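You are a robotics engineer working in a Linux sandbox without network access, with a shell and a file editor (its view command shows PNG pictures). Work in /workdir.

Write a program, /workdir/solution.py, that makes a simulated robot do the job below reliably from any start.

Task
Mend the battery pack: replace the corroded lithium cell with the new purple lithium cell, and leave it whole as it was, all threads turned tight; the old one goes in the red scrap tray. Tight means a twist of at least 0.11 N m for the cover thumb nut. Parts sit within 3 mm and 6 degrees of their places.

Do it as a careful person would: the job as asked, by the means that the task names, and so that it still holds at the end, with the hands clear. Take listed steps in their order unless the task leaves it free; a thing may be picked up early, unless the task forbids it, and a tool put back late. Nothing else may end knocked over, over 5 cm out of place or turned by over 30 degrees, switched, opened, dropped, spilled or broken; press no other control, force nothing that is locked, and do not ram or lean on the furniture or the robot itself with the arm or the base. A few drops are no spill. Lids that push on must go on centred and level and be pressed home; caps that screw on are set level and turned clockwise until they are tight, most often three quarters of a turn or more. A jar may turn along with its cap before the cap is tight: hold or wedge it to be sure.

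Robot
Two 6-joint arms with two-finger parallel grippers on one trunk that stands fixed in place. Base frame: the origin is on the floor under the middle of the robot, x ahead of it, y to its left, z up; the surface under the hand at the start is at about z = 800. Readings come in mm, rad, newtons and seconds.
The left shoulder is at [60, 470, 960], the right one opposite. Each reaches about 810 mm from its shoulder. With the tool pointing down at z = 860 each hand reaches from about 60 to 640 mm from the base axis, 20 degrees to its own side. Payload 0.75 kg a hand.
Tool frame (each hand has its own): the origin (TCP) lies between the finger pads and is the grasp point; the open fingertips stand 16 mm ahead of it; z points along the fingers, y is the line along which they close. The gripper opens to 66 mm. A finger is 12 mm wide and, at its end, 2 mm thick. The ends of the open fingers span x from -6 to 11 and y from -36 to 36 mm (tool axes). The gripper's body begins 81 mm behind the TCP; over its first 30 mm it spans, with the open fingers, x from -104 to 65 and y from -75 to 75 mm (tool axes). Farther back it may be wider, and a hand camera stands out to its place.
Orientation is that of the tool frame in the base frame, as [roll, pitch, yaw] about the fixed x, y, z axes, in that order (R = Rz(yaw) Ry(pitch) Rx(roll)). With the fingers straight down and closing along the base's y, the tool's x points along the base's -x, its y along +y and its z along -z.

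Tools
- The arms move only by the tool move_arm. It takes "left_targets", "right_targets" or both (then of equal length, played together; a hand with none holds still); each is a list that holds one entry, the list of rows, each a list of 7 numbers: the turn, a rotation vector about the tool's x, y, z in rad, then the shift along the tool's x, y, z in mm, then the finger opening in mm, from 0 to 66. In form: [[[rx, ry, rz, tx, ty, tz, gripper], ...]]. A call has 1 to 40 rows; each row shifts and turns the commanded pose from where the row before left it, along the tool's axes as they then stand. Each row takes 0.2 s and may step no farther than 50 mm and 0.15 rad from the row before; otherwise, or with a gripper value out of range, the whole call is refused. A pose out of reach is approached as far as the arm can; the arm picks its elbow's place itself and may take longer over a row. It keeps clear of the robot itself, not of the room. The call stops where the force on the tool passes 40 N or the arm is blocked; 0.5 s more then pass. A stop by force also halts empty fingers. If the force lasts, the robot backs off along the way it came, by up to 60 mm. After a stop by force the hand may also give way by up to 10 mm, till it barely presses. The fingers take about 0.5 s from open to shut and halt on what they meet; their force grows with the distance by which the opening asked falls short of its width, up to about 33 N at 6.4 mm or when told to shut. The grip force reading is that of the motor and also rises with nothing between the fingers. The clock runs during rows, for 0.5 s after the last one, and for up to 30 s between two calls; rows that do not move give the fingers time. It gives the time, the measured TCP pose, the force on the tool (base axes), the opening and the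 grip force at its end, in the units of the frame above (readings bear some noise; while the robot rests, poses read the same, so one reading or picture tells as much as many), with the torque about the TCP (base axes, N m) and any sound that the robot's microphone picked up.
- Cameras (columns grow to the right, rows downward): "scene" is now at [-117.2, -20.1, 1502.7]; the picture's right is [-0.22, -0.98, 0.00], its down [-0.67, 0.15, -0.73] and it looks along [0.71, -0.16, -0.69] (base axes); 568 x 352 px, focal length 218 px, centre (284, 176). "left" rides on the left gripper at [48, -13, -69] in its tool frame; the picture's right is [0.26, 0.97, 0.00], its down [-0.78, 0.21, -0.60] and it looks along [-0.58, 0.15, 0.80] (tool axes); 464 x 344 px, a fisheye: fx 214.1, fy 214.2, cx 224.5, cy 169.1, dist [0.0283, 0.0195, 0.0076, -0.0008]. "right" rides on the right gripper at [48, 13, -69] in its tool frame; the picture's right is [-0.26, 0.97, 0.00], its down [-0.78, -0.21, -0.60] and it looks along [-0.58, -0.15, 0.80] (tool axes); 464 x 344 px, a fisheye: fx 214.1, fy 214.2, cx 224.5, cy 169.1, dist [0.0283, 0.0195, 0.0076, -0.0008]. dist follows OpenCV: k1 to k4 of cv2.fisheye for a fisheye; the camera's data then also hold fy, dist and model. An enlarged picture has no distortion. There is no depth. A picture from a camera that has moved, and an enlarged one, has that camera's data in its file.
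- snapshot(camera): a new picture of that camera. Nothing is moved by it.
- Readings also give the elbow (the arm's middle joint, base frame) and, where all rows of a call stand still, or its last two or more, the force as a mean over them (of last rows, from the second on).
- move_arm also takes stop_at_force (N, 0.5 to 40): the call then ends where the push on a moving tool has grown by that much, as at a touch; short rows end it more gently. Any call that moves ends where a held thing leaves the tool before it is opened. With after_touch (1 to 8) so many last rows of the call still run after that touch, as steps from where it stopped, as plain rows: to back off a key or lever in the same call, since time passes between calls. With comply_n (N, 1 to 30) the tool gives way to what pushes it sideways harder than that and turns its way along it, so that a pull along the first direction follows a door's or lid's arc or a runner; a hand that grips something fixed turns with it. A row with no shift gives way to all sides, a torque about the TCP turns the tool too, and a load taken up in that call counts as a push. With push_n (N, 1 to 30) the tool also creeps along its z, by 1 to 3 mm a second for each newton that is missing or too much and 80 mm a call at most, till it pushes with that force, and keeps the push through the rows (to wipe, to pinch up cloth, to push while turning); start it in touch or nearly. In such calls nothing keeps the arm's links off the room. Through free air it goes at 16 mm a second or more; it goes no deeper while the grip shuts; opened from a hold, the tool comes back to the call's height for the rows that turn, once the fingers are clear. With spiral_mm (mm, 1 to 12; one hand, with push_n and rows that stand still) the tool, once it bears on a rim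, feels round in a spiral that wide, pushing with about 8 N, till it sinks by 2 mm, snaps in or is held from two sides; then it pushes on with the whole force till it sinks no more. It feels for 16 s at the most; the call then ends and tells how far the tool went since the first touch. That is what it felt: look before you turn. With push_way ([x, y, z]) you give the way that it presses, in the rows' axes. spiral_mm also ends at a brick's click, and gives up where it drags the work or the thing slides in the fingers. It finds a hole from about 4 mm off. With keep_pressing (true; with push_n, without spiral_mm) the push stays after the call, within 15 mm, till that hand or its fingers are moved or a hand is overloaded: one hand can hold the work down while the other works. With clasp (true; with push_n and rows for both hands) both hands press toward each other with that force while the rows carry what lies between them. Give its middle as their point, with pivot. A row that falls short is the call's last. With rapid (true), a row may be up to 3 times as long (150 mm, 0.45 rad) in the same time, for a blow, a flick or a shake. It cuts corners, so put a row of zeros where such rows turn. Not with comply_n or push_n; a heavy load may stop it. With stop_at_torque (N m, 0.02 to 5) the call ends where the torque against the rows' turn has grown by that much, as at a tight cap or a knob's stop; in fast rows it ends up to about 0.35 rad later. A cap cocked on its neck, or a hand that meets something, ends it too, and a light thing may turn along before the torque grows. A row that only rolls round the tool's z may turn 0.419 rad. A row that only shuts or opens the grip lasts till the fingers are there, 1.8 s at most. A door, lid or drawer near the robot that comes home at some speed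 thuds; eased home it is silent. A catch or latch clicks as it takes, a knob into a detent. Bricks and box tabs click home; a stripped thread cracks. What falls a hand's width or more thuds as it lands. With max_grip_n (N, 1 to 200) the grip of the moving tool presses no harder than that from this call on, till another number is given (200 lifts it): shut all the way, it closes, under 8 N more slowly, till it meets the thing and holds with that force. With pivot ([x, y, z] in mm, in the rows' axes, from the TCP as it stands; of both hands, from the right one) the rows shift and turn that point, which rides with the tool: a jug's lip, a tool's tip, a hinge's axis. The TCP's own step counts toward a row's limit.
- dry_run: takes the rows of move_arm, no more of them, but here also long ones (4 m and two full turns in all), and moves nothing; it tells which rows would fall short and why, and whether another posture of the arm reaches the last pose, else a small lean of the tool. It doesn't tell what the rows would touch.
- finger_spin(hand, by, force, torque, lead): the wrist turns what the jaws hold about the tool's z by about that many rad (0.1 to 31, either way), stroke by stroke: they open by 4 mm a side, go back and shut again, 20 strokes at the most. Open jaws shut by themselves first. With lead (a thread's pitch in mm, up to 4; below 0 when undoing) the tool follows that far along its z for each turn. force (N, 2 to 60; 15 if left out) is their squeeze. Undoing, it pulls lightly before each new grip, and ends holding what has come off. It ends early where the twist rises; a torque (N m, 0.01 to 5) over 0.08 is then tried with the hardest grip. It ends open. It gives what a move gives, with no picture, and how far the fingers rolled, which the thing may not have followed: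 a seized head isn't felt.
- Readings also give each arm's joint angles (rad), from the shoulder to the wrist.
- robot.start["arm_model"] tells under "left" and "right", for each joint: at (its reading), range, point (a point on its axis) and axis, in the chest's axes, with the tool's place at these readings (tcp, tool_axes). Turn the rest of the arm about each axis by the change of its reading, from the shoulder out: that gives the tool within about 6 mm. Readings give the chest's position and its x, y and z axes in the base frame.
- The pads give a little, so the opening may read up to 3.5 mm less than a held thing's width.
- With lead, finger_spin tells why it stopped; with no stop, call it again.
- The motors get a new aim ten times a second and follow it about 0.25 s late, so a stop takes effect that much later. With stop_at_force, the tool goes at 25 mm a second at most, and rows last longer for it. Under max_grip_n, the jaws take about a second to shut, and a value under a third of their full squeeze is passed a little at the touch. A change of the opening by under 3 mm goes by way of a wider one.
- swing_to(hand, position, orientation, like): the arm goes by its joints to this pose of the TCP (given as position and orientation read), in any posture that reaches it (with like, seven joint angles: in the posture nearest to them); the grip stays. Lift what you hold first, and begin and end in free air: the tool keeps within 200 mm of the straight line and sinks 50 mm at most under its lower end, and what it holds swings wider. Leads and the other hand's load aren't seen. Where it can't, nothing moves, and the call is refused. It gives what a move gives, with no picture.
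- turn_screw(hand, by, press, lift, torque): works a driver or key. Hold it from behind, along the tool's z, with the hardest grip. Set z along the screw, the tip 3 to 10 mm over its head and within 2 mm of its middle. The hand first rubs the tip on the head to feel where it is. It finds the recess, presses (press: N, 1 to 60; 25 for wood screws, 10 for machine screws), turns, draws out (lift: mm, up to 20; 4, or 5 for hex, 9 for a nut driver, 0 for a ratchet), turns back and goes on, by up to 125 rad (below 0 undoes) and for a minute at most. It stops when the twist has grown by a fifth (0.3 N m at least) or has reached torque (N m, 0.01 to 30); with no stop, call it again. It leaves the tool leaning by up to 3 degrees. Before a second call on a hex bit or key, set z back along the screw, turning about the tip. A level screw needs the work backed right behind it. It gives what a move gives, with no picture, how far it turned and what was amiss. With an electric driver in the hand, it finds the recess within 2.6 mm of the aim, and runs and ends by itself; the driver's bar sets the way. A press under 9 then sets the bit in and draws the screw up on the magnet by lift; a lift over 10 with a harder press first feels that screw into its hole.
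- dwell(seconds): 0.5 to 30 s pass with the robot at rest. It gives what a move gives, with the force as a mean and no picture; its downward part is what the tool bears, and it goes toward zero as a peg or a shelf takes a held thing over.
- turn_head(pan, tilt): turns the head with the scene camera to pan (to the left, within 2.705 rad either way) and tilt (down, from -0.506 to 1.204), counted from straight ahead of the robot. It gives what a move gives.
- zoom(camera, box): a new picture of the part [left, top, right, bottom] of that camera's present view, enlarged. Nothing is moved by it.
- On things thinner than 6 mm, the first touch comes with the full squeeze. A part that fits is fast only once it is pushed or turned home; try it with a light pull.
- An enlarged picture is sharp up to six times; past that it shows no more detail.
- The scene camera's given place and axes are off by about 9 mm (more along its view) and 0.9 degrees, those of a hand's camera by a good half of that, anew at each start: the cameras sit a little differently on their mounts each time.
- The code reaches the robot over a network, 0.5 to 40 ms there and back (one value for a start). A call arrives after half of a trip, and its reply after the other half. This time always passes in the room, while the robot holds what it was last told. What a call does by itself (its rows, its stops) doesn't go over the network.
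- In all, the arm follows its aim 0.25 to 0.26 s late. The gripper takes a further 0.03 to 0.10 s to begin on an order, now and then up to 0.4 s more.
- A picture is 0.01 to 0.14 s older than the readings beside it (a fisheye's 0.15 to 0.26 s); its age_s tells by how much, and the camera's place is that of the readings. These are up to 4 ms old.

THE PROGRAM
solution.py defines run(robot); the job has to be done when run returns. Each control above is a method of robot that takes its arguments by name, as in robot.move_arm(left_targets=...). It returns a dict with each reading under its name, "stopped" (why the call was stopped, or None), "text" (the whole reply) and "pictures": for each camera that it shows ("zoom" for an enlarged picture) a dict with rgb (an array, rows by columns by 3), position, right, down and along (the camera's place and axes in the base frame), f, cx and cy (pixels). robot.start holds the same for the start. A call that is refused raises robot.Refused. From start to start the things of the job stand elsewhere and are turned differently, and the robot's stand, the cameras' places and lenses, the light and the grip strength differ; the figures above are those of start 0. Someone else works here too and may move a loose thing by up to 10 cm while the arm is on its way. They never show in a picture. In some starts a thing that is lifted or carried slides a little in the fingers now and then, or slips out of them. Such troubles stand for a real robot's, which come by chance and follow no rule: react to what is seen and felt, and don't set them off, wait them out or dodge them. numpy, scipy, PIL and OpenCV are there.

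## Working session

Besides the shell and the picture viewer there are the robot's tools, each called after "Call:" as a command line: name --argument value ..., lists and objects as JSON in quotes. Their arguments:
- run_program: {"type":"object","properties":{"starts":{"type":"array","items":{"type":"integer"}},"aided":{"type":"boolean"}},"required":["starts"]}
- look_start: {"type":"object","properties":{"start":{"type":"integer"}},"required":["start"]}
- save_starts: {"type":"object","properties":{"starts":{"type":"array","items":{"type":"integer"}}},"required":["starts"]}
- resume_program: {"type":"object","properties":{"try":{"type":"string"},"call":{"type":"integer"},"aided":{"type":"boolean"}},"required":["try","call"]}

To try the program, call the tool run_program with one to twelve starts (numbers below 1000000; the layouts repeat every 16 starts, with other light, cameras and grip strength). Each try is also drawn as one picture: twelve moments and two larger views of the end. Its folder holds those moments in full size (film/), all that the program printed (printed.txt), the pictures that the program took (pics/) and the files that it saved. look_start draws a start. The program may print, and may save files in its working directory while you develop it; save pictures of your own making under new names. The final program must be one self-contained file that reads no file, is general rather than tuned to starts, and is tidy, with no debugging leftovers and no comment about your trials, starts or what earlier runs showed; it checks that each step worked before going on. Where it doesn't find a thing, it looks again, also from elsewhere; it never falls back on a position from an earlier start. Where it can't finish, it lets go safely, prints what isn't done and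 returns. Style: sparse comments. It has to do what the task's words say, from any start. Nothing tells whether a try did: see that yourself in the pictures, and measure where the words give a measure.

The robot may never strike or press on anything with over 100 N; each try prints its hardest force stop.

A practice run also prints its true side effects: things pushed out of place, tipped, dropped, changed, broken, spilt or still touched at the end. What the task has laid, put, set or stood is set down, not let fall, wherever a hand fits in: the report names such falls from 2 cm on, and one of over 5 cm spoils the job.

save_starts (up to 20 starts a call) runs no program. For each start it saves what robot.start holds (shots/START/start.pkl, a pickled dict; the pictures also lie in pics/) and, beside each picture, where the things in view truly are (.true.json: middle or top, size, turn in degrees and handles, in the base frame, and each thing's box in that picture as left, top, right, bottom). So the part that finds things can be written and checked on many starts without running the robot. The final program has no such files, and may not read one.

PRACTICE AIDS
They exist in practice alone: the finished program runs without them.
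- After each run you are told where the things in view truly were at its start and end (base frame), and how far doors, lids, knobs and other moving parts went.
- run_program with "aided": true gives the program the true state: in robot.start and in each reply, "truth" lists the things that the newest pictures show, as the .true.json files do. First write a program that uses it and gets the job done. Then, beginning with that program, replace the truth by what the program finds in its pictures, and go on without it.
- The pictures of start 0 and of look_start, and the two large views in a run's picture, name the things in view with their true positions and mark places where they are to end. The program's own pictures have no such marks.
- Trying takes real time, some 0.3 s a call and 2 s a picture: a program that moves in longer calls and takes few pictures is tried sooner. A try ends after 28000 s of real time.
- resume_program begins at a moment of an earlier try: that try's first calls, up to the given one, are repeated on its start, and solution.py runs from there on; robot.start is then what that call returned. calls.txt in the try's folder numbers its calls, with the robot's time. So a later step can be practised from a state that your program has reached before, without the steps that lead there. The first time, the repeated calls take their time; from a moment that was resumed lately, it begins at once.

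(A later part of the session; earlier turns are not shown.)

```bash
cd /workdir && cat src/c_shapes.py src/e_bench.py && cat /tmp/x5.py && ls runs/053_0 runs/053_9 | head -60
```

```text
# ---------------------------------------------------------------- the things, in mm

def block(length, width, low, high):
    return np.array([[x * length / 2, y * width / 2, z] for x in (1, -1) for y in (1, -1) for z in (low, high)])


def rounded_box(length, width, low, high, radius, domed=True):
    corners = []
    for sx, sy in ((1, 1), (-1, 1), (-1, -1), (1, -1)):
        middle = np.array([sx * (length / 2 - radius), sy * (width / 2 - radius), 0])
        for angle in np.linspace(0, np.pi / 2, 4):
            out = heading(angle) * [sx, sy, 0] * radius
            corners.append(middle + out + UP * low)
            for rise in np.linspace(0, np.pi / 2, 5) if domed else [0]:
                corners.append(middle + out * np.cos(rise) + UP * (high - radius * (domed - np.sin(rise))))
    return np.unique(np.round(corners, 4), axis=0)


def drum(x, radius, *heights, sides=32):
    return np.array([heading(a) * radius + [x, 0, z] for a in np.arange(sides) * 2 * np.pi / sides for z in heights])


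def finger(side, opening, length=30):
    y = opening / 2 + 0.1
    tip = [[x, y + t, TIP] for x in (8.39, -1.24) for t in (0, 1.62)]
    back = TIP - length
    root = [[8.39 + 0.2 * length, y, back], [-1.24 - 0.35 * length, y, back],
            [8.39 + 0.2 * length, y + 1.62 + 0.43 * length, back],
            [-1.24 - 0.2 * length, y + 1.62 + 0.43 * length, back]]
    return np.array(tip + root) * [1, side, 1]


def hand_points(opening):
    """Points on the fingers, and on the camera and the gripper's body."""
    fingers = [finger(side, opening, length) for side in (1, -1) for length in (20, 45, 70)]
    camera = np.mgrid[28:73:22, -36:37:18, -85:-49:35].reshape(3, -1).T
    body = np.mgrid[-104:66:21, -75:76:25, -111:-80:30].reshape(3, -1).T
    return np.vstack(fingers), np.vstack([camera, body])


def orange(view):
    return view.tint(20, 41, 0.5)


def brass(view):
    return view.tint(36, 62, 0.35)


def red(view):
    return view.tint(-12, 12, 0.45)


def blue(view):
    return binary_fill_holes(view.tint(205, 240, 0.3))


def purple(view):
    return view.tint(255, 300, 0.22)


def corroded(view):
    return view.tint(10, 130, 0.09)


def dark(view):
    return (view.hsv[2] < 95) | blue(view) | purple(view) | corroded(view)


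class Kind:
    """What a thing looks like and how it is held. Its frame lies in the middle of its foot.

    'body' is the room it takes and 'hull' the part of it that has the colour. 'parts' are the outlines
    that show as it stands on the bench; others may show while it is held, lying or perched on the pack.
    'tips' is the height of the fingertips in a grip from above and 'width' what they close on."""

    def __init__(self, body, colour, parts, hull=None, held=None, lying=None, perched=None, tips=0.0, width=0.0):
        self.body, self.colour, self.parts, self.tips, self.width = body, colour, parts, tips, width
        self.hull = body if hull is None else hull
        self.held, self.lying, self.perched = held or parts, lying or parts, perched or parts
        self.size = np.ptp(body, axis=0)
        self.round = lying is not None
        self.points = np.mgrid[-0.5:0.5:9j, -0.5:0.5:4j, 0:1:3j].reshape(3, -1).T * self.size
        self.toppled = Pose([-self.size[2] / 2, 0, self.size[0] / 2], rot([0, np.pi / 2, 0]))


BENCH = 800.0
TIP = 16.0
STUD = 47.0
PITCH = 24.0
CELL_FOOT, COVER_FOOT, BOARD_FOOT, COVER_TOP, STUD_TOP = 6.0, 42.0, 71.0, 89.0, 98.0

SHELL = rounded_box(122, 45.9, 43, COVER_TOP, 2.08)
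BASE = rounded_box(121.4, 45.5, 2, 42.5, 1.5)
PLATE = block(108, 32, 1, 2)
CAN = block(27, 17, 2, 15)
STUDS = [drum(x, 3, 42, STUD_TOP + 1, sides=8) for x in (STUD, -STUD)]
NUTS = [drum(x, 10, COVER_TOP, 110, sides=12) for x in (STUD, -STUD)]
CELLS = [drum(x, 10, 42, 72, sides=12) for x in (PITCH, 0, -PITCH)]
SHELL_PART = Part(SHELL, 'orange', 30, NUTS)
BOARD_PART = Part(PLATE, 'blue', 25, [CAN])
STUD_PART = Part(np.vstack([drum(0, 2, -9, -2.5), drum(0, 1.2, 0)]), '-orange', 25,
                 keep=lambda p: p[:, 2] > -4, spacing=2)

PACK = Kind(block(122, 46, 0, 100), orange,
            [SHELL_PART, Part(BASE, 'dark', 15, [SHELL], lambda p: p[:, 2] < 38, reach=2)],
            block(122, 46, COVER_FOOT, COVER_TOP), [SHELL_PART], tips=58, width=46)
COVERED = Kind(PACK.body, orange, PACK.parts, PACK.hull, PACK.held, tips=24, width=46)
BOARDED = Kind(block(122, 46, 0, STUD_TOP), dark,
               [Part(PLATE + UP * BOARD_FOOT, 'blue', 25, [CAN + UP * BOARD_FOOT] + STUDS),
                Part(BASE, 'dark', 25, [block(110, 34, 70, 75)] + CELLS + STUDS)],
               np.vstack([block(122, 46, 0, 42), block(108, 32, 73, 73)[::2]]), tips=24, width=46)
BARE = Kind(BOARDED.body, dark, [Part(BASE, 'dark', 25, CELLS + STUDS)], block(122, 46, 0, 42), tips=24, width=46)
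COVER_PART = Part(SHELL - UP * COVER_FOOT, 'orange', 30)
COVER = Kind(block(122, 46, 0, 47), orange, [COVER_PART],
             held=[COVER_PART] + [Part(drum(x, 2.5, 47), '-orange', 25, reach=2, spacing=2) for x in (STUD, -STUD)],
             tips=7, width=46)
UPSET_COVER = Kind(COVER.body, orange, COVER.parts, tips=32, width=46)
BOARD = Kind(block(108, 32, 0, 14), blue, [BOARD_PART], PLATE,
             [BOARD_PART] + [Part(drum(x, 2.5, 2), '-blue', 20, reach=2, spacing=2) for x in (STUD, -STUD)],
             tips=6, width=16)
KNURL, COLLAR = drum(0, 8.9, 3.2, 10.8), drum(0, 5.2, 0.2, 3.2)
BORE_PART = Part(drum(0, 2.23, 11), '-brass', 8, reach=2, spacing=2)
NUT = Kind(drum(0, 9, 0, 11, sides=8), brass,
           [Part(drum(0, 8.9, 0.5, 10.5), 'orange', 20, keep=lambda p: p[:, 2] > 6, spacing=4),
            Part(drum(0, 2.23, 11), '-orange', 20, reach=2, spacing=2)],
           held=[Part(drum(0, 8.9, 10.5), 'brass', 8, keep=lambda p: p[:, 0] > -2), BORE_PART],
           lying=[Part(KNURL, 'brass', 8, [COLLAR], spacing=4), Part(COLLAR, 'brass', 8, [KNURL], spacing=2)],
           perched=[Part(drum(0, 8.45, 10.1, 11), 'brass', 8, spacing=4), BORE_PART], tips=2, width=17)
WRAP = drum(0, 9, 0.3, 64)
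WRAP_PART = Part(WRAP, 'purple', 6, spacing=4)
TERMINAL_PART = Part(drum(0, 5.55, 64.3), '-purple', 10, reach=3, spacing=3)
CELL = Kind(drum(0, 9, 0, 65, sides=8), purple, [WRAP_PART, TERMINAL_PART],
            held=[Part(WRAP, 'purple', 6, keep=lambda p: abs(p[:, 2] - 47) > 15, spacing=4), TERMINAL_PART],
            lying=[WRAP_PART], perched=[TERMINAL_PART], tips=45, width=18)
OLD_CELL = Kind(CELL.body, corroded, [Part(drum(0, 5.3, 65), 'red', 20, spacing=2)],
                lying=[Part(WRAP, 'tan', 9, spacing=4)], tips=45, width=18)
BASIN = np.vstack([rounded_box(99.7, 84.7, 23, 24, 8, False), rounded_box(92, 77, 1, 1, 8, False)])
TRAY = Kind(block(100, 85, 0, 25), red, [Part(BASIN, 'red', 25)])


class Thing:
    """A loose thing. While it is 'fitted', it sits at 'seat' in the pack; 'grip' is its pose in a hand."""

    def __init__(self, name, kind, seat=None):
        self.name, self.kind, self.seat = name, kind, seat
        self.pose = self.grip = self.doubted = None
        self.fitted, self.fallen = seat is not None, False

    @property
    def middle(self):
        return self.pose(UP * self.kind.size[2] / 2)

    @property
    def top(self):
        return self.pose(self.kind.body)[:, 2].max()


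# ---------------------------------------------------------------- the bench

class Bench:
    """Where the bench is clear, from a picture of the scene camera."""

    STEP = 4.0
    CORNER = np.array([140.0, -480.0])
    GRID = CORNER + STEP * np.moveaxis(np.mgrid[:150, :260], 0, -1)
    CLUTTER = 45.0

    def __init__(self, view, things, before=None):
        pixels = view.pixels(np.dstack([self.GRID, np.full(self.GRID.shape[:2], BENCH)]))
        grey = cv2.GaussianBlur(view.rgb.min(2), (0, 0), 1.2)
        slope = np.hypot(*np.gradient(grey)) / (grey + 20)
        plain = (slope < 0.022) & (view.hsv[1] < 0.2) & (grey > 70)
        labels = cv2.connectedComponents(plain.astype(np.uint8), connectivity=4)[1]
        bench = labels == 1 + np.bincount(labels[plain], grey[plain] ** 2)[1:].argmax()
        bench = cv2.dilate(bench.astype(np.uint8), np.ones((3, 3)))
        self.clear = (sample(bench, pixels, 0) > 0) & view.inside(pixels)
        self.behind = {t: sample(view.shadow([t.pose(t.kind.body)], 9), pixels, 0) > 0 for t in things}
        self.unseen = np.any([np.zeros_like(self.clear), *self.behind.values()], axis=0)
        self.ever = self.clear | self.unseen | (before.ever if before else False)

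    def open(self, points):
        """Whether these places are on the part of the bench that is not always cluttered."""
        return self.read(cv2.dilate(self.ever.astype(np.uint8), np.ones((3, 3))), points) > 0

    def read(self, grid, points):
        return map_coordinates(grid, np.moveaxis((points[..., :2] - self.CORNER) / self.STEP, -1, 0),
                               order=0, mode='nearest')

    def footprint(self, thing):
        corners = (thing.pose(thing.kind.body)[:, 1::-1] - self.CORNER[::-1]) / self.STEP
        hull = cv2.convexHull(np.round(corners).astype(np.int32))
        return cv2.fillConvexPoly(np.zeros(self.clear.shape, np.uint8), hull, 1) > 0

    def heights(self, things, margin):
        """How high things stand at each place, or within 'margin' of it."""
        grid = np.where(self.clear | self.unseen, 0, self.CLUTTER).astype(np.float32)
        grid = cv2.morphologyEx(grid, cv2.MORPH_OPEN, np.ones((3, 3)))
        for thing in things:
            grid = np.maximum(grid, self.footprint(thing) * np.float32(thing.top - BENCH))
        size = 2 * int(margin / self.STEP) + 1
        return cv2.dilate(grid, cv2.getStructuringElement(cv2.MORPH_ELLIPSE, (size, size))) + BENCH

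    def room(self, things, leaving):
        """The distance from each place to the nearest thing or edge, once 'leaving' has left."""
        free = self.clear
        if leaving in self.behind:
            close = cv2.dilate(self.footprint(leaving).astype(np.uint8), np.ones((9, 9))) > 0
            free = free | self.behind[leaving] & close
        for thing in things:
            free = free & ~self.footprint(thing)
        return cv2.distanceTransform(free.astype(np.uint8), cv2.DIST_L2, 5) * self.STEP
SLIP=[None]
_send=Arm.send
def send(s,rows):
    if SLIP[0] is not None and s.load and s.load.kind is NUT and len(rows)>6:
        k=min(int(len(rows)*SLIP[0]),len(rows)-3); SLIP[0]=None
        rows=[list(r) for r in rows[:k+4]]
        for r in rows[k:k+2]: r[6]=23.
        rows+=[[0,0,0,0,0,0,0]]*2; s.aim=None
        log('DROP row',k,'of',len(rows))
        try: _send(s,rows)
        finally: s.aim=None
        return
    _send(s,rows)
Arm.send=send
def main(job,k):
    rng=np.random.default_rng(int(SPY[0].start['left_position'][0]*10))
    job.attempt('s',job.set_up)
    nut=job.nuts[0]
    SLIP[0]=rng.uniform(.1,.7)
    job.attempt('u',lambda:job.unscrew(nut))
    for cycle in range(4):
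        for _ in range(3):
            for a in job.arms: a.last_fit=None
            with open('trouble%d.pkl'%SPY[0].n,'wb') as f: Pk(f,2).dump((job,SPY[0].n))
            ok=job.attempt('r',job.recover)
            log('TRUTH',ok,nut.fitted,nut.pose and P(nut.pose),SPY[0].things('thumb nut'))
            if ok: break
        if not ok or nut.fitted or SPY[0].n>620: break
        def carry():
            job.sight(job.arm,nut)
            cost,source,grip,goal=job.plan(job.arm,nut,[(p,0.) for p in spins(job.pack.pose*nut.seat)],False)
            job.grasp(job.arm,nut,source,grip); job.arm.lift(12,4)
            SLIP[0]=rng.uniform(.3,1.)
            job.travel(job.arm,job.arm.joints(goal*nut.grip.inv()))
        job.attempt('c',carry)ls: cannot access 'runs/053_0': No such file or directory
ls: cannot access 'runs/053_9': No such file or directory
```

```bash
cd /workdir && cat src/a_core.py src/b_vision.py && cat devlib.py off.py
```

```text
"""Replace the corroded cell of the battery pack."""
import copy
from functools import partial
from itertools import chain

import cv2
import numpy as np
from scipy.ndimage import binary_fill_holes, map_coordinates, maximum_filter1d
from scipy.spatial.transform import Rotation

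UP = np.array([0.0, 0.0, 1.0])
JOINTS = [0, 1, 3, 4, 5, 6]


# ---------------------------------------------------------------- geometry

def rot(vector):
    return cv2.Rodrigues(np.asarray(vector, float))[0]


def rotvec(matrix):
    return Rotation.from_matrix(matrix).as_rotvec()


def yawed(angle):
    return rot([0, 0, angle])


def unit(v):
    return v / (np.linalg.norm(v, axis=-1, keepdims=True) + 1e-12)


def wrap(angle, period=2 * np.pi):
    return (angle + period / 2) % period - period / 2


def at(xy, z):
    return np.array([xy[0], xy[1], z], float)


def gap(a, b):
    return float(np.hypot(a[0] - b[0], a[1] - b[1]))


def heading(angle):
    return np.array([np.cos(angle), np.sin(angle), 0.0])


def fingers_down(yaw):
    """Tool axes with the fingers straight down; the camera trails behind heading(yaw)."""
    return yawed(yaw) @ np.diag([-1.0, 1.0, -1.0])


class Pose:
    def __init__(self, p=(0, 0, 0), R=None):
        self.p = np.array(p, float)
        self.R = np.eye(3) if R is None else np.array(R, float)

    def __call__(self, points):
        return np.asarray(points, float) @ self.R.T + self.p

    def __mul__(self, other):
        return Pose(self(other.p), self.R @ other.R)

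    def inv(self):
        return Pose(-self.p @ self.R, self.R.T)

    def moved(self, shift=(0, 0, 0), turn=(0, 0, 0)):
        return Pose(self.p + shift, rot(turn) @ self.R)

    @property
    def yaw(self):
        return float(np.arctan2(self.R[1, 0], self.R[0, 0]))

    @property
    def tilt(self):
        return float(np.arccos(np.clip(self.R[2, 2], -1, 1)))

    @property
    def lying(self):
        return self.tilt > 1.0


class Chain:
    """Kinematics of one arm."""

    def __init__(self, start, hand):
        model = start['arm_model'][hand]
        chest = Pose(start['chest position'], np.array(start['chest axes']).T)
        self.zero = np.array(model['at'])[JOINTS]
        self.range = np.array(model['range'])[JOINTS]
        self.points = chest(np.array(model['point'])[JOINTS])
        self.axes = unit(np.array(model['axis'])[JOINTS] @ chest.R.T)
        self.tool = chest * Pose(model['tcp'], rot(rotvec(np.array(model['tool_axes']).T)))
        self.shoulder = self.points[1]

    def shifted(self, by):
        other = copy.copy(self)
        other.points, other.tool, other.shoulder = self.points + by, self.tool.moved(by), self.shoulder + by
        return other

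    def forward(self, q):
        link, axes, points = Pose(), [], []
        for point, axis, angle in zip(self.points, self.axes, q - self.zero):
            axes.append(link.R @ axis)
            points.append(link(point))
            turn = rot(axis * angle)
            link = link * Pose(point - turn @ point, turn)
        tool, axes = link * self.tool, np.array(axes)
        return tool, np.vstack([np.cross(axes, tool.p - np.array(points)).T, axes.T])

    def inverse(self, pose, q):
        """Joint angles for the pose, followed up from q; None where there are none."""
        for _ in range(40):
            tool, jac = self.forward(q)
            x, y, z = tool.R.T
            twist = np.arctan2(y @ pose.R[:, 0], x @ pose.R[:, 0])
            error = np.r_[(pose.p - tool.p) / 300, np.cross(z, pose.R[:, 2]) + twist * z]
            if np.abs(error).max() < 1e-5:
                return q
            jac[:3] /= 300
            step = np.linalg.solve(jac.T @ jac + 1e-5 * np.eye(6), jac.T @ error)
            q = q + step * min(1.0, 0.3 / np.abs(step[:5]).max(initial=1e-9))
            q[2] = max(q[2], 0.22)
        return None


def solve(residuals, x, spread, soft, rounds=3):
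    """Robust Gauss-Newton steps; x is expected within 'spread' of zero."""
    for _ in range(rounds):
        r = residuals(x)
        jac = np.array([residuals(x + 1e-4 * step) - r for step in np.diag(spread)]).T * 1e4
        weighted = jac.T / (soft ** 2 + r ** 2)
        x = x - spread * np.linalg.solve(weighted @ jac + np.eye(len(x)), weighted @ r + x / spread)
    return x


# ---------------------------------------------------------------- pictures

LAYERS = {
    'orange': lambda r, g, b: r - b,
    'red': lambda r, g, b: r - (g + b) / 2,
    'blue': lambda r, g, b: np.maximum(b - r, 0),
    'purple': lambda r, g, b: (r + b) / 2 - g,
    'dark': lambda r, g, b: -r,
    'tan': lambda r, g, b: np.clip(200 * (g - b) / (g + 25), 0, 22),
    'brass': lambda r, g, b: 200 * (g - 0.55 * r - 0.45 * b) / (g + 25),
}


def white_of(picture):
    """The bench's colour in a picture that shows much of it."""
    pixels = np.asarray(picture['rgb'], float).reshape(-1, 3)
    low, high = np.percentile(pixels.sum(1), [82, 96])
    return np.median(pixels[(pixels.sum(1) >= low) & (pixels.sum(1) <= high)], axis=0)


class View:
    """A picture, scaled so that the bench reads 200, with its lens and the camera's pose 'eye'."""

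    def __init__(self, picture, white=None):
        white = white_of(picture) if white is None else white
        self.rgb = (np.asarray(picture['rgb']) * (200 / white)).astype(np.float32)
        self.focal = np.array([picture['f'], picture.get('fy', picture['f'])], float)
        self.centre = np.array([picture['cx'], picture['cy']], float) - 0.3
        self.dist = picture['dist'] if picture.get('model') == 'fisheye' else None
        axes = np.array([picture[k] for k in ('right', 'down', 'along')], float).T
        self.eye = Pose(picture['position'], rot(rotvec(axes)))
        self.hidden = np.zeros(self.rgb.shape[:2], np.uint8)
        self.smooth = cv2.GaussianBlur(self.rgb, (0, 0), 0.7)
        self.hsv = np.moveaxis(cv2.cvtColor(self.smooth, cv2.COLOR_RGB2HSV), -1, 0)

    def lens(self, local):
        x, y, z = np.moveaxis(local, -1, 0)
        if self.dist is None:
            scale = 1 / np.maximum(z, 1.0)
        else:
            radius = np.hypot(x, y) + 1e-9
            angle = np.minimum(np.arctan2(radius, z), 1.6)
            scale = angle * np.polyval([*self.dist[::-1], 1], angle ** 2) / radius
        return self.centre + self.focal * np.stack([x * scale, y * scale], -1)

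    def pixels(self, points):
        return self.lens((points - self.eye.p) @ self.eye.R)

    def scale(self, point):
        """Pixels a millimetre at this point."""
        return self.focal[0] / np.linalg.norm(point - self.eye.p, axis=-1)

    def inside(self, pixels, margin=1):
        size = np.array(self.rgb.shape[1::-1])
        return ((pixels >= margin) & (pixels <= size - 1 - margin)).all(-1)

    def box(self, points, margin=0):
        size = np.array(self.rgb.shape[1::-1])
        pixels = np.clip(self.pixels(points), 0, size)
        return np.r_[np.maximum(pixels.min(0) - margin, 0), np.minimum(pixels.max(0) + margin, size)].astype(int)

    def layer(self, name):
        return LAYERS[name.lstrip('-')](*np.moveaxis(self.smooth, -1, 0)) * (-1 if name[0] == '-' else 1)

    def tint(self, low, high, saturation):
        hue, strength, value = self.hsv
        return ((hue - low) % 360 < high - low) & (strength > saturation) & (value > 30)

    def shadow(self, shapes, margin=0):
        """Mask of what these convex shapes (base frame) cover in the picture."""
        mask = np.zeros_like(self.hidden)
        for corners in shapes:
            pixels = np.clip(outline(self, self.eye, corners, 10)[1], -9000, 9000)
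            cv2.fillPoly(mask, [np.round(pixels * 4).astype(np.int32)], 1, shift=2)
        return cv2.dilate(mask, np.ones((2 * margin + 1,) * 2, np.uint8))


def sample(image, pixels, order=1):
    return map_coordinates(image, [pixels[..., 1], pixels[..., 0]], order=order, mode='nearest')


def outline(view, eye, corners, spacing=6.0):
    """Points on the outline of a convex shape as seen from 'eye', their pixels and outward normals."""
    local = (corners - eye.p) @ eye.R
    towards = unit(unit(local).mean(0))
    side = unit(np.cross([0, 1, 0.01], towards))
    flat = local @ np.array([side, np.cross(towards, side)]).T / np.maximum(local @ towards, 1e-3)[:, None]
    first = cv2.convexHull((flat * 1000).astype(np.float32), returnPoints=False).ravel()
    second = np.roll(first, -1)
    seen = view.lens(local)
    lengths = np.clip(np.linalg.norm(seen[second] - seen[first], axis=1), 1e-6, 1500)
    ends = np.cumsum(lengths)
    count = max(16, ends[-1] // spacing)
    marks = np.arange(0.5, count) * ends[-1] / count
    edge = np.searchsorted(ends, marks)
    runs = (local[second] - local[first])[edge]
    mixed = local[second][edge] - runs * ((ends[edge] - marks) / lengths[edge])[:, None]
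    pixels = view.lens(mixed)
    along = unit(view.lens(mixed + unit(runs) * 0.1) - pixels)
    return eye(mixed), pixels, np.stack([along[:, 1], -along[:, 0]], -1)


def find_edges(view, layer, pixels, normals, reach, contrast):
    """Along each normal, the place where the layer falls most steeply."""
    steps = np.arange(-reach - 2, reach + 2.01, 0.5)
    across = pixels[:, None] + steps[None, :, None] * normals[:, None]
    values = sample(view.layer(layer), across)
    light = np.clip(sample(view.hsv[2], across).max(1) / 220, 0.3, 1)
    fall = values[:, :-8] - values[:, 8:]
    best = fall.argmax(1)
    rows = np.arange(len(best))[:, None]
    window = best[:, None] + np.arange(8)
    slope = np.maximum(values[rows, window] - values[rows, window + 1], 0) ** 2
    shift = (slope * (steps[window] + 0.25)).sum(1) / (slope.sum(1) + 1e-9)
    return pixels + shift[:, None] * normals, fall.max(1) > max(contrast - 6, 0) * light + 6


class Part:
    """A convex shape whose outline shows in one layer, save where 'screens' hide it."""

    def __init__(self, corners, layer, contrast, screens=(), keep=None, reach=99, spacing=6.0):
        self.corners, self.layer, self.contrast = corners, layer, contrast
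        self.screens, self.keep, self.reach, self.spacing = screens, keep, reach, spacing


class Trace:
    """The edges found in a view within 'reach' mm of the outline of a body at this pose."""

    def __init__(self, view, parts, pose, reach, hidden=True):
        self.view, self.expected = view, 0
        rows = []
        for part in parts:
            points, pixels, normals = outline(view, pose.inv() * view.eye, part.corners, part.spacing)
            scale = view.scale(pose(points))
            span = np.clip(min(reach, part.reach) * np.median(scale), 2, 40)
            mask = view.shadow([pose(s) for s in part.screens], 2) | view.hidden * hidden
            found, good = find_edges(view, part.layer, pixels, normals, span, part.contrast)
            due = view.inside(pixels, 2) & (sample(mask, pixels, 0) == 0)
            if part.keep:
                due &= part.keep(points)
            self.expected += due.sum()
            good &= due & view.inside(found, 2) & (sample(mask, found, 0) == 0)
            rows.append(np.hstack([points, found, normals / np.maximum(scale / 2.5, 1)[:, None]])[good])
        self.points, self.found, self.normals = np.hsplit(np.vstack(rows), [3, 5])

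    def misses(self, eye):
        """Distances from the edges, in pixels of at least 0.4 mm, for a camera at 'eye' in the body's frame."""
        return ((self.view.lens((self.points - eye.p) @ eye.R) - self.found) * self.normals).sum(1)


def fit(views, parts, pose, spread, reaches=(7, 3.5, 2, 1.2), about=(0, 0, 0)):
    """The pose at which the outlines match best, and the share of them that do.

    'spread' is how far off the given pose may be: along its x, y, z and round them, at its point 'about'."""
    def shifted(x):
        return pose * Pose(x[:3] + about, rot(x[3:])) * Pose(about).inv()

    def misses(x):
        back = shifted(x).inv()
        return np.concatenate([t.misses(back * t.view.eye) for t in traces])

    x = np.zeros(6)
    for reach in reaches:
        traces = [Trace(view, parts, shifted(x), reach) for view in views]
        x = solve(misses, x, np.array(spread, float), reach * 0.6)
    return shifted(x), (np.abs(misses(x)) < 1.5).sum() / max(12, sum(t.expected for t in traces))


def blot(view, layer, pose, radius):
    """By what share the layer falls in a round spot at this pose, against the ring round it."""
    spot = view.pixels(pose(np.vstack([drum(0, share * radius, 0) for share in (0.3, 0.7)])))
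    ring = view.pixels(pose(drum(0, 2.4 * radius, 0)))
    if not view.inside(ring).all() or sample(view.hidden, ring, 0).any():
        return 0.0
    values = np.maximum(view.layer(layer), 0) + 10
    return 1 - sample(values, spot).min() / np.percentile(sample(values, ring), 20)


def refit(view, parts, pose, spread, about=(0, 0, 0)):
    """Like fit, for a body that most likely has not moved, but may have by up to 18 mm."""
    searches = (7, 3.5, 2, 1.2), (2, 1.5, 1.2), (18, 12, 7, 3.5, 2, 1.2)
    return max((fit([view], parts, pose, spread, reaches, about) for reaches in searches), key=lambda f: f[1])


def match(view, mask, shape, shifts):
    """For each shift of a shape: the share of the mask just inside its outline less that outside."""
    corners = shifts[:, None] + shape
    compass = np.array([heading(a)[:2] for a in np.arange(12) * np.pi / 6])
    rim = np.take_along_axis(corners, (view.pixels(corners) @ compass.T).argmax(1)[..., None], 1)
    run = np.roll(rim, -1, 1) - rim
    marks = view.pixels(rim[:, :, None] + run[:, :, None] * np.array([1, 3, 5])[:, None] / 6)
    along = marks[:, :, 2:] - marks[:, :, :1]
    out = unit(along[..., ::-1] * [1, -1]) * np.maximum(3 * view.scale(corners.mean(1)), 1.5)[:, None, None, None]
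    inner, outer = marks - out, marks + out
    core = (marks + marks.mean((1, 2), keepdims=True)) / 2
    length = np.linalg.norm(along, axis=-1) * np.ones(3)
    image = np.where(view.hidden, np.nan, cv2.GaussianBlur(mask.astype(np.float32), (0, 0), 1.0))
    gain = 0.7 * sample(image, inner, 0) + 0.3 * sample(image, core, 0) - sample(image, outer, 0)
    weight = length * (view.inside(inner) & view.inside(outer) & np.isfinite(gain))
    whole = length.sum((1, 2)) + 1e-9
    return (np.nan_to_num(gain) * weight).sum((1, 2)) / np.maximum(weight.sum((1, 2)), 0.5 * whole)


def search(view, mask, hull, pose, radius, swing=0.0, step=4.0, allowed=None):
    """The best match for a shape within 'radius' of this pose and within 'swing' of its yaw."""
    ticks = np.arange(-(radius // step), radius // step + 1) * step
    shifts = np.stack(np.meshgrid(ticks, ticks, [0.0]), -1).reshape(-1, 3)
    middle = pose(hull).mean(0)
    if allowed:
        shifts = shifts[allowed(middle + shifts)]
    centres = view.pixels(middle + shifts)
    size = int(np.median(np.ptp(hull, axis=0)) * view.scale(pose.p)) + 2
    filled, seen = (sample(cv2.blur(image.astype(np.float32), (size, size)), centres, 0)
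                    for image in (mask | (view.hidden > 0), mask))
    shifts = shifts[(filled > 0.22) & (seen > 0.05) & view.inside(centres, -size // 3)]
    if not len(shifts):
        return pose, 0.0
    lever = np.linalg.norm((pose(hull) - middle)[:, :2], axis=1).max()
    best, found = -1.0, pose
    for angle in np.linspace(-swing, swing, 2 * int(np.ceil(swing * lever / step / 1.5)) + 1):
        turned = Pose(middle, yawed(angle)) * pose.moved(-middle)
        scores = match(view, mask, turned(hull), shifts) - np.linalg.norm(shifts, axis=1) / 4000
        if scores.max() > best:
            best, found = scores.max(), turned.moved(shifts[scores.argmax()])
    return found, best

# ---- dev
import pickle, time, os, traceback
np.set_printoptions(precision=2, suppress=True, linewidth=200)
LOG=open('log.txt','w'); SPY=[None]; N=[0]
def log(*a): print('%6.1f #%d'%(SPY[0].t,SPY[0].n),*a,file=LOG); LOG.flush()
def sketch(view,name,bodies,traces=()):
    im=np.clip(view.rgb,0,255).astype(np.uint8).copy()
    for corners in bodies:
        for p in outline(view,view.eye,corners)[1]: cv2.circle(im,tuple(np.round(np.clip(p,-999,999)).astype(int)),0,(0,255,255),-1)
    N[0]+=1; cv2.imwrite('k%04d_%03d_%s.jpg'%(SPY[0].n,N[0],name),im[:,:,::-1])
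class Spy:
    def __init__(s,r): s._r=r; s.truth=r.start.get('truth'); s.last=r.start; s.t=r.start.get('t',0); s.n=0; s.start=r.start; s.Refused=r.Refused; SPY[0]=s
    def __getattr__(s,n):
        f=getattr(s._r,n)
        def g(**k):
            s.n+=1
            try: r=f(**k)
            except s.Refused as e: log('      REFUSED',n,e); raise
            s.truth=r.get('truth') or s.truth; s.last=r; s.t=r.get('t',s.t)
            if 'pictures' not in r or not r['pictures']:
                ex=[l for l in r['text'].split('\n') if not l.startswith(('left_','right_','t:','chest','head','stops so far')) and l.strip() and 'joints allow' not in l]
                if ex or r['stopped']: log('      NOTE',n,r['stopped'],str(ex)[:300])
            return r
        return g
    def things(s,*names): return [(t['name'][-9:],t.get('centre'),t.get('yaw'),t.get('tilt')) for t in s.truth or [] if any(n in t['name'] for n in names)]
def P(p): return '%s yaw %.1f'%(p.p.round(1),np.degrees(p.yaw))+(' tilt %.1f'%np.degrees(p.tilt) if p.tilt>.01 else '')
KINDS=dict(PACK=PACK,COVERED=COVERED,BOARDED=BOARDED,BARE=BARE,COVER=COVER,UPSET_COVER=UPSET_COVER,BOARD=BOARD,NUT=NUT,CELL=CELL,OLD_CELL=OLD_CELL,TRAY=TRAY)
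CLASSES={c.__name__:c for c in (Pose,Chain,View,Thing,Arm,Bench,Job)}
def _new(name): return CLASSES[name].__new__(CLASSES[name])
class Pk(pickle.Pickler):
    def persistent_id(s,o):
        if isinstance(o,Spy): return 'robot'
        if isinstance(o,Kind): return [k for k in KINDS if KINDS[k] is o][0]
        if isinstance(o,type) and o.__name__ in CLASSES and CLASSES[o.__name__] is o: return 'class '+o.__name__
class Up(pickle.Unpickler):
    def persistent_load(s,p): return SPY[0] if p=='robot' else CLASSES[p[6:]] if p.startswith('class ') else KINDS[p]
def checkpoint(job,k):
    log('CHECKPOINT',k,'call',SPY[0].n,'cpu %.0f'%time.process_time(),SPY[0].things('case','lithium','contact','cover'))
    for a in job.arms:
        a.last_fit=None; a.wide.rgb=a.wide.rgb[...,:1].astype(np.uint8); a.wide.smooth=a.wide.hsv=None
    with open('state%d.pkl'%k,'wb') as f: Pk(f,2).dump((job,SPY[0].n))
_vinit=View.__init__
def _vi(s,picture,white=None):
    s.white=white_of(picture) if white is None else white
    s.key=(*np.round(picture['position'],1),round(picture['f'],1),round(picture['cx'],1),int(np.asarray(picture['rgb'],np.int64).sum())); _vinit(s,picture,s.white)
View.__init__=_vi
_fit=fit
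def partlist(parts):
    for k,K in KINDS.items():
        if parts is K.parts: return k+'.parts'
        if parts is K.held: return k+'.held'
        if parts is K.lying: return k+'.lying'
        if parts is K.perched: return k+'.perched'
    return '[STUD_PART]'
def fit(views,parts,pose,spread,*reaches,**kw):
    r=_fit(views,parts,pose,spread,*reaches,**kw)
    if getattr(SPY[0],'n',0):
        vs=[(v.key,v.white,v.eye.p,v.eye.R,cv2.imencode('.png',v.hidden)[1],getattr(v,'opening',None),(v.tool.p,v.tool.R) if hasattr(v,'tool') else None) for v in views]
        with open('fits.pkl','ab') as f: pickle.dump((SPY[0].n,[s.name for s in traceback.extract_stack()[:-1] if s.name[0]!='<' and s.name not in ('refit','match_up')][-1],vs,partlist(parts),(pose.p,pose.R),list(spread),reaches,(r[0].p,r[0].R),r[1]),f)
    return r
RESUME=None
def run(robot):
    robot=Spy(robot)
    global RESUME
    if RESUME=='auto':
        import glob,re
        c=[(f.split('/')[-2],int(m.group(2))) for f in sorted(glob.glob('/workdir/runs/0[4-9]*/log.txt')+glob.glob('/workdir/runs/[1-9]*/log.txt')) for m in re.finditer(r'^ *([\d.]+) #\d+ CHECKPOINT (\d+)',open(f).read(),re.M) if abs(float(m.group(1))-robot.t)<.06 and os.path.exists(f[:-7]+'state%s.pkl'%m.group(2)) and np.abs(Up(open(f[:-7]+'state%s.pkl'%m.group(2),'rb')).load()[0].arms[0].reading.p-robot.start['left_position']).max()<1]
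        RESUME=c[0]; log('RESUME',c)
    try:
        if RESUME:
            job,robot.n=Up(open('/workdir/runs/%s/%s.pkl'%(RESUME[0],RESUME[2] if RESUME[2:] else 'state%d'%RESUME[1]),'rb')).load()
            for a in job.arms: a.__dict__.setdefault("failures",0)
            if RESUME[2:]: job.attempt('resumed',job.recover)
            main(job,RESUME[1])
        else: main(Job(robot),0)
    except Exception: log(traceback.format_exc()); raise
    log('END',robot.things('case','lithium','contact','cover'))
def main(job,k): job.do(k)
# offline helpers: load a run's checkpoint and its pictures
import os,sys,glob,json,pickle,time
_cwd=os.getcwd(); os.chdir('/tmp')
exec(''.join(open(f).read() for f in sorted(glob.glob('/workdir/src/[a-g]_*.py')))+open('/workdir/devlib.py').read())
os.chdir(_cwd)
class _S: t=0; n=0
SPY[0]=_S()
def state(run,k):
    job=Up(open('/workdir/runs/%s/%s.pkl'%(run,k if isinstance(k,str) else 'state%d'%k),'rb')).load()[0]
    for a in job.arms: a.__dict__.setdefault('failures',0)
    return job
def pic(run,sk):
    ref=cv2.imread(glob.glob('/workdir/runs/%s/%s*.jpg'%(run,sk))[0],0).astype(float); best=(-1,None)
    for f in glob.glob('/workdir/runs/%s/pics/*.png'%run):
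        im=cv2.imread(f,0)
        if im.shape==ref.shape: best=max(best,(np.corrcoef(im.ravel()[::7],ref.ravel()[::7])[0,1],f))
    d=json.load(open(best[1][:-4]+'.json')); d['rgb']=cv2.imread(best[1])[:,:,::-1].copy(); return d
def inhand(arm,d,opening):
    v=View(d,arm.white); v.tool=Pose(); v.eye=arm.mount; v.opening=opening
    v.hidden=v.shadow([finger(s,opening,70) for s in (1,-1)],4); return v
def draw(view,bodies,traces=()):
    im=np.clip(view.rgb,0,255).astype(np.uint8).copy()
    im[view.hidden>0]=im[view.hidden>0]//2+np.array([0,0,60],np.uint8)
    for corners in bodies:
        for p in outline(view,view.eye,corners)[1]: cv2.circle(im,tuple(np.round(p).astype(int)),0,(0,255,255),-1)
    for t in traces:
        for p in t.found: cv2.circle(im,tuple(np.round(p).astype(int)),1,(255,255,0),-1)
    return im[:,:,::-1]

def pics(run):
    out=[]
    for f in sorted(glob.glob('/workdir/runs/%s/pics/*.json'%run)):
        if 'true' in f: continue
        d=json.load(open(f)); d['file']=f[:-5]+'.png'; out.append(d)
    return out
def loadpic(d):
    d=dict(d); d['rgb']=cv2.imread(d['file'])[:,:,::-1].copy(); return d
class Rec: pass
def fits(run,caller=None,name=None):
    P_=pics(run); keys=np.array([[*d['position'],d['f'],d['cx']] for d in P_])
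    with open('/workdir/runs/%s/fits.pkl'%run,'rb') as f:
        while True:
            try: n,c,vs,pl,pose,spread,reaches,res,share=pickle.load(f)
            except EOFError: return
            if caller and c not in caller or name and pl not in name: continue
            r=Rec(); r.n,r.caller,r.name,r.parts,r.pose,r.spread,r.reaches,r.result,r.share=n,c,pl,eval(pl),Pose(*pose),spread,reaches,Pose(*res),share
            r.views=[]
            for key,white,p,R,hid,op,tool in vs:
                d=np.abs(keys-key[:5]).sum(1); c=[loadpic(P_[i]) for i in np.where(d<d.min()+.3)[0]]
                v=View(min(c,key=lambda p:abs(int(p['rgb'].astype(np.int64).sum())-key[5])) if len(key)>5 else c[-1],white); v.eye=Pose(p,R); v.hidden=cv2.imdecode(hid,0); v.opening=op
                if tool: v.tool=Pose(*tool)
                r.views.append(v)
            yield r
```

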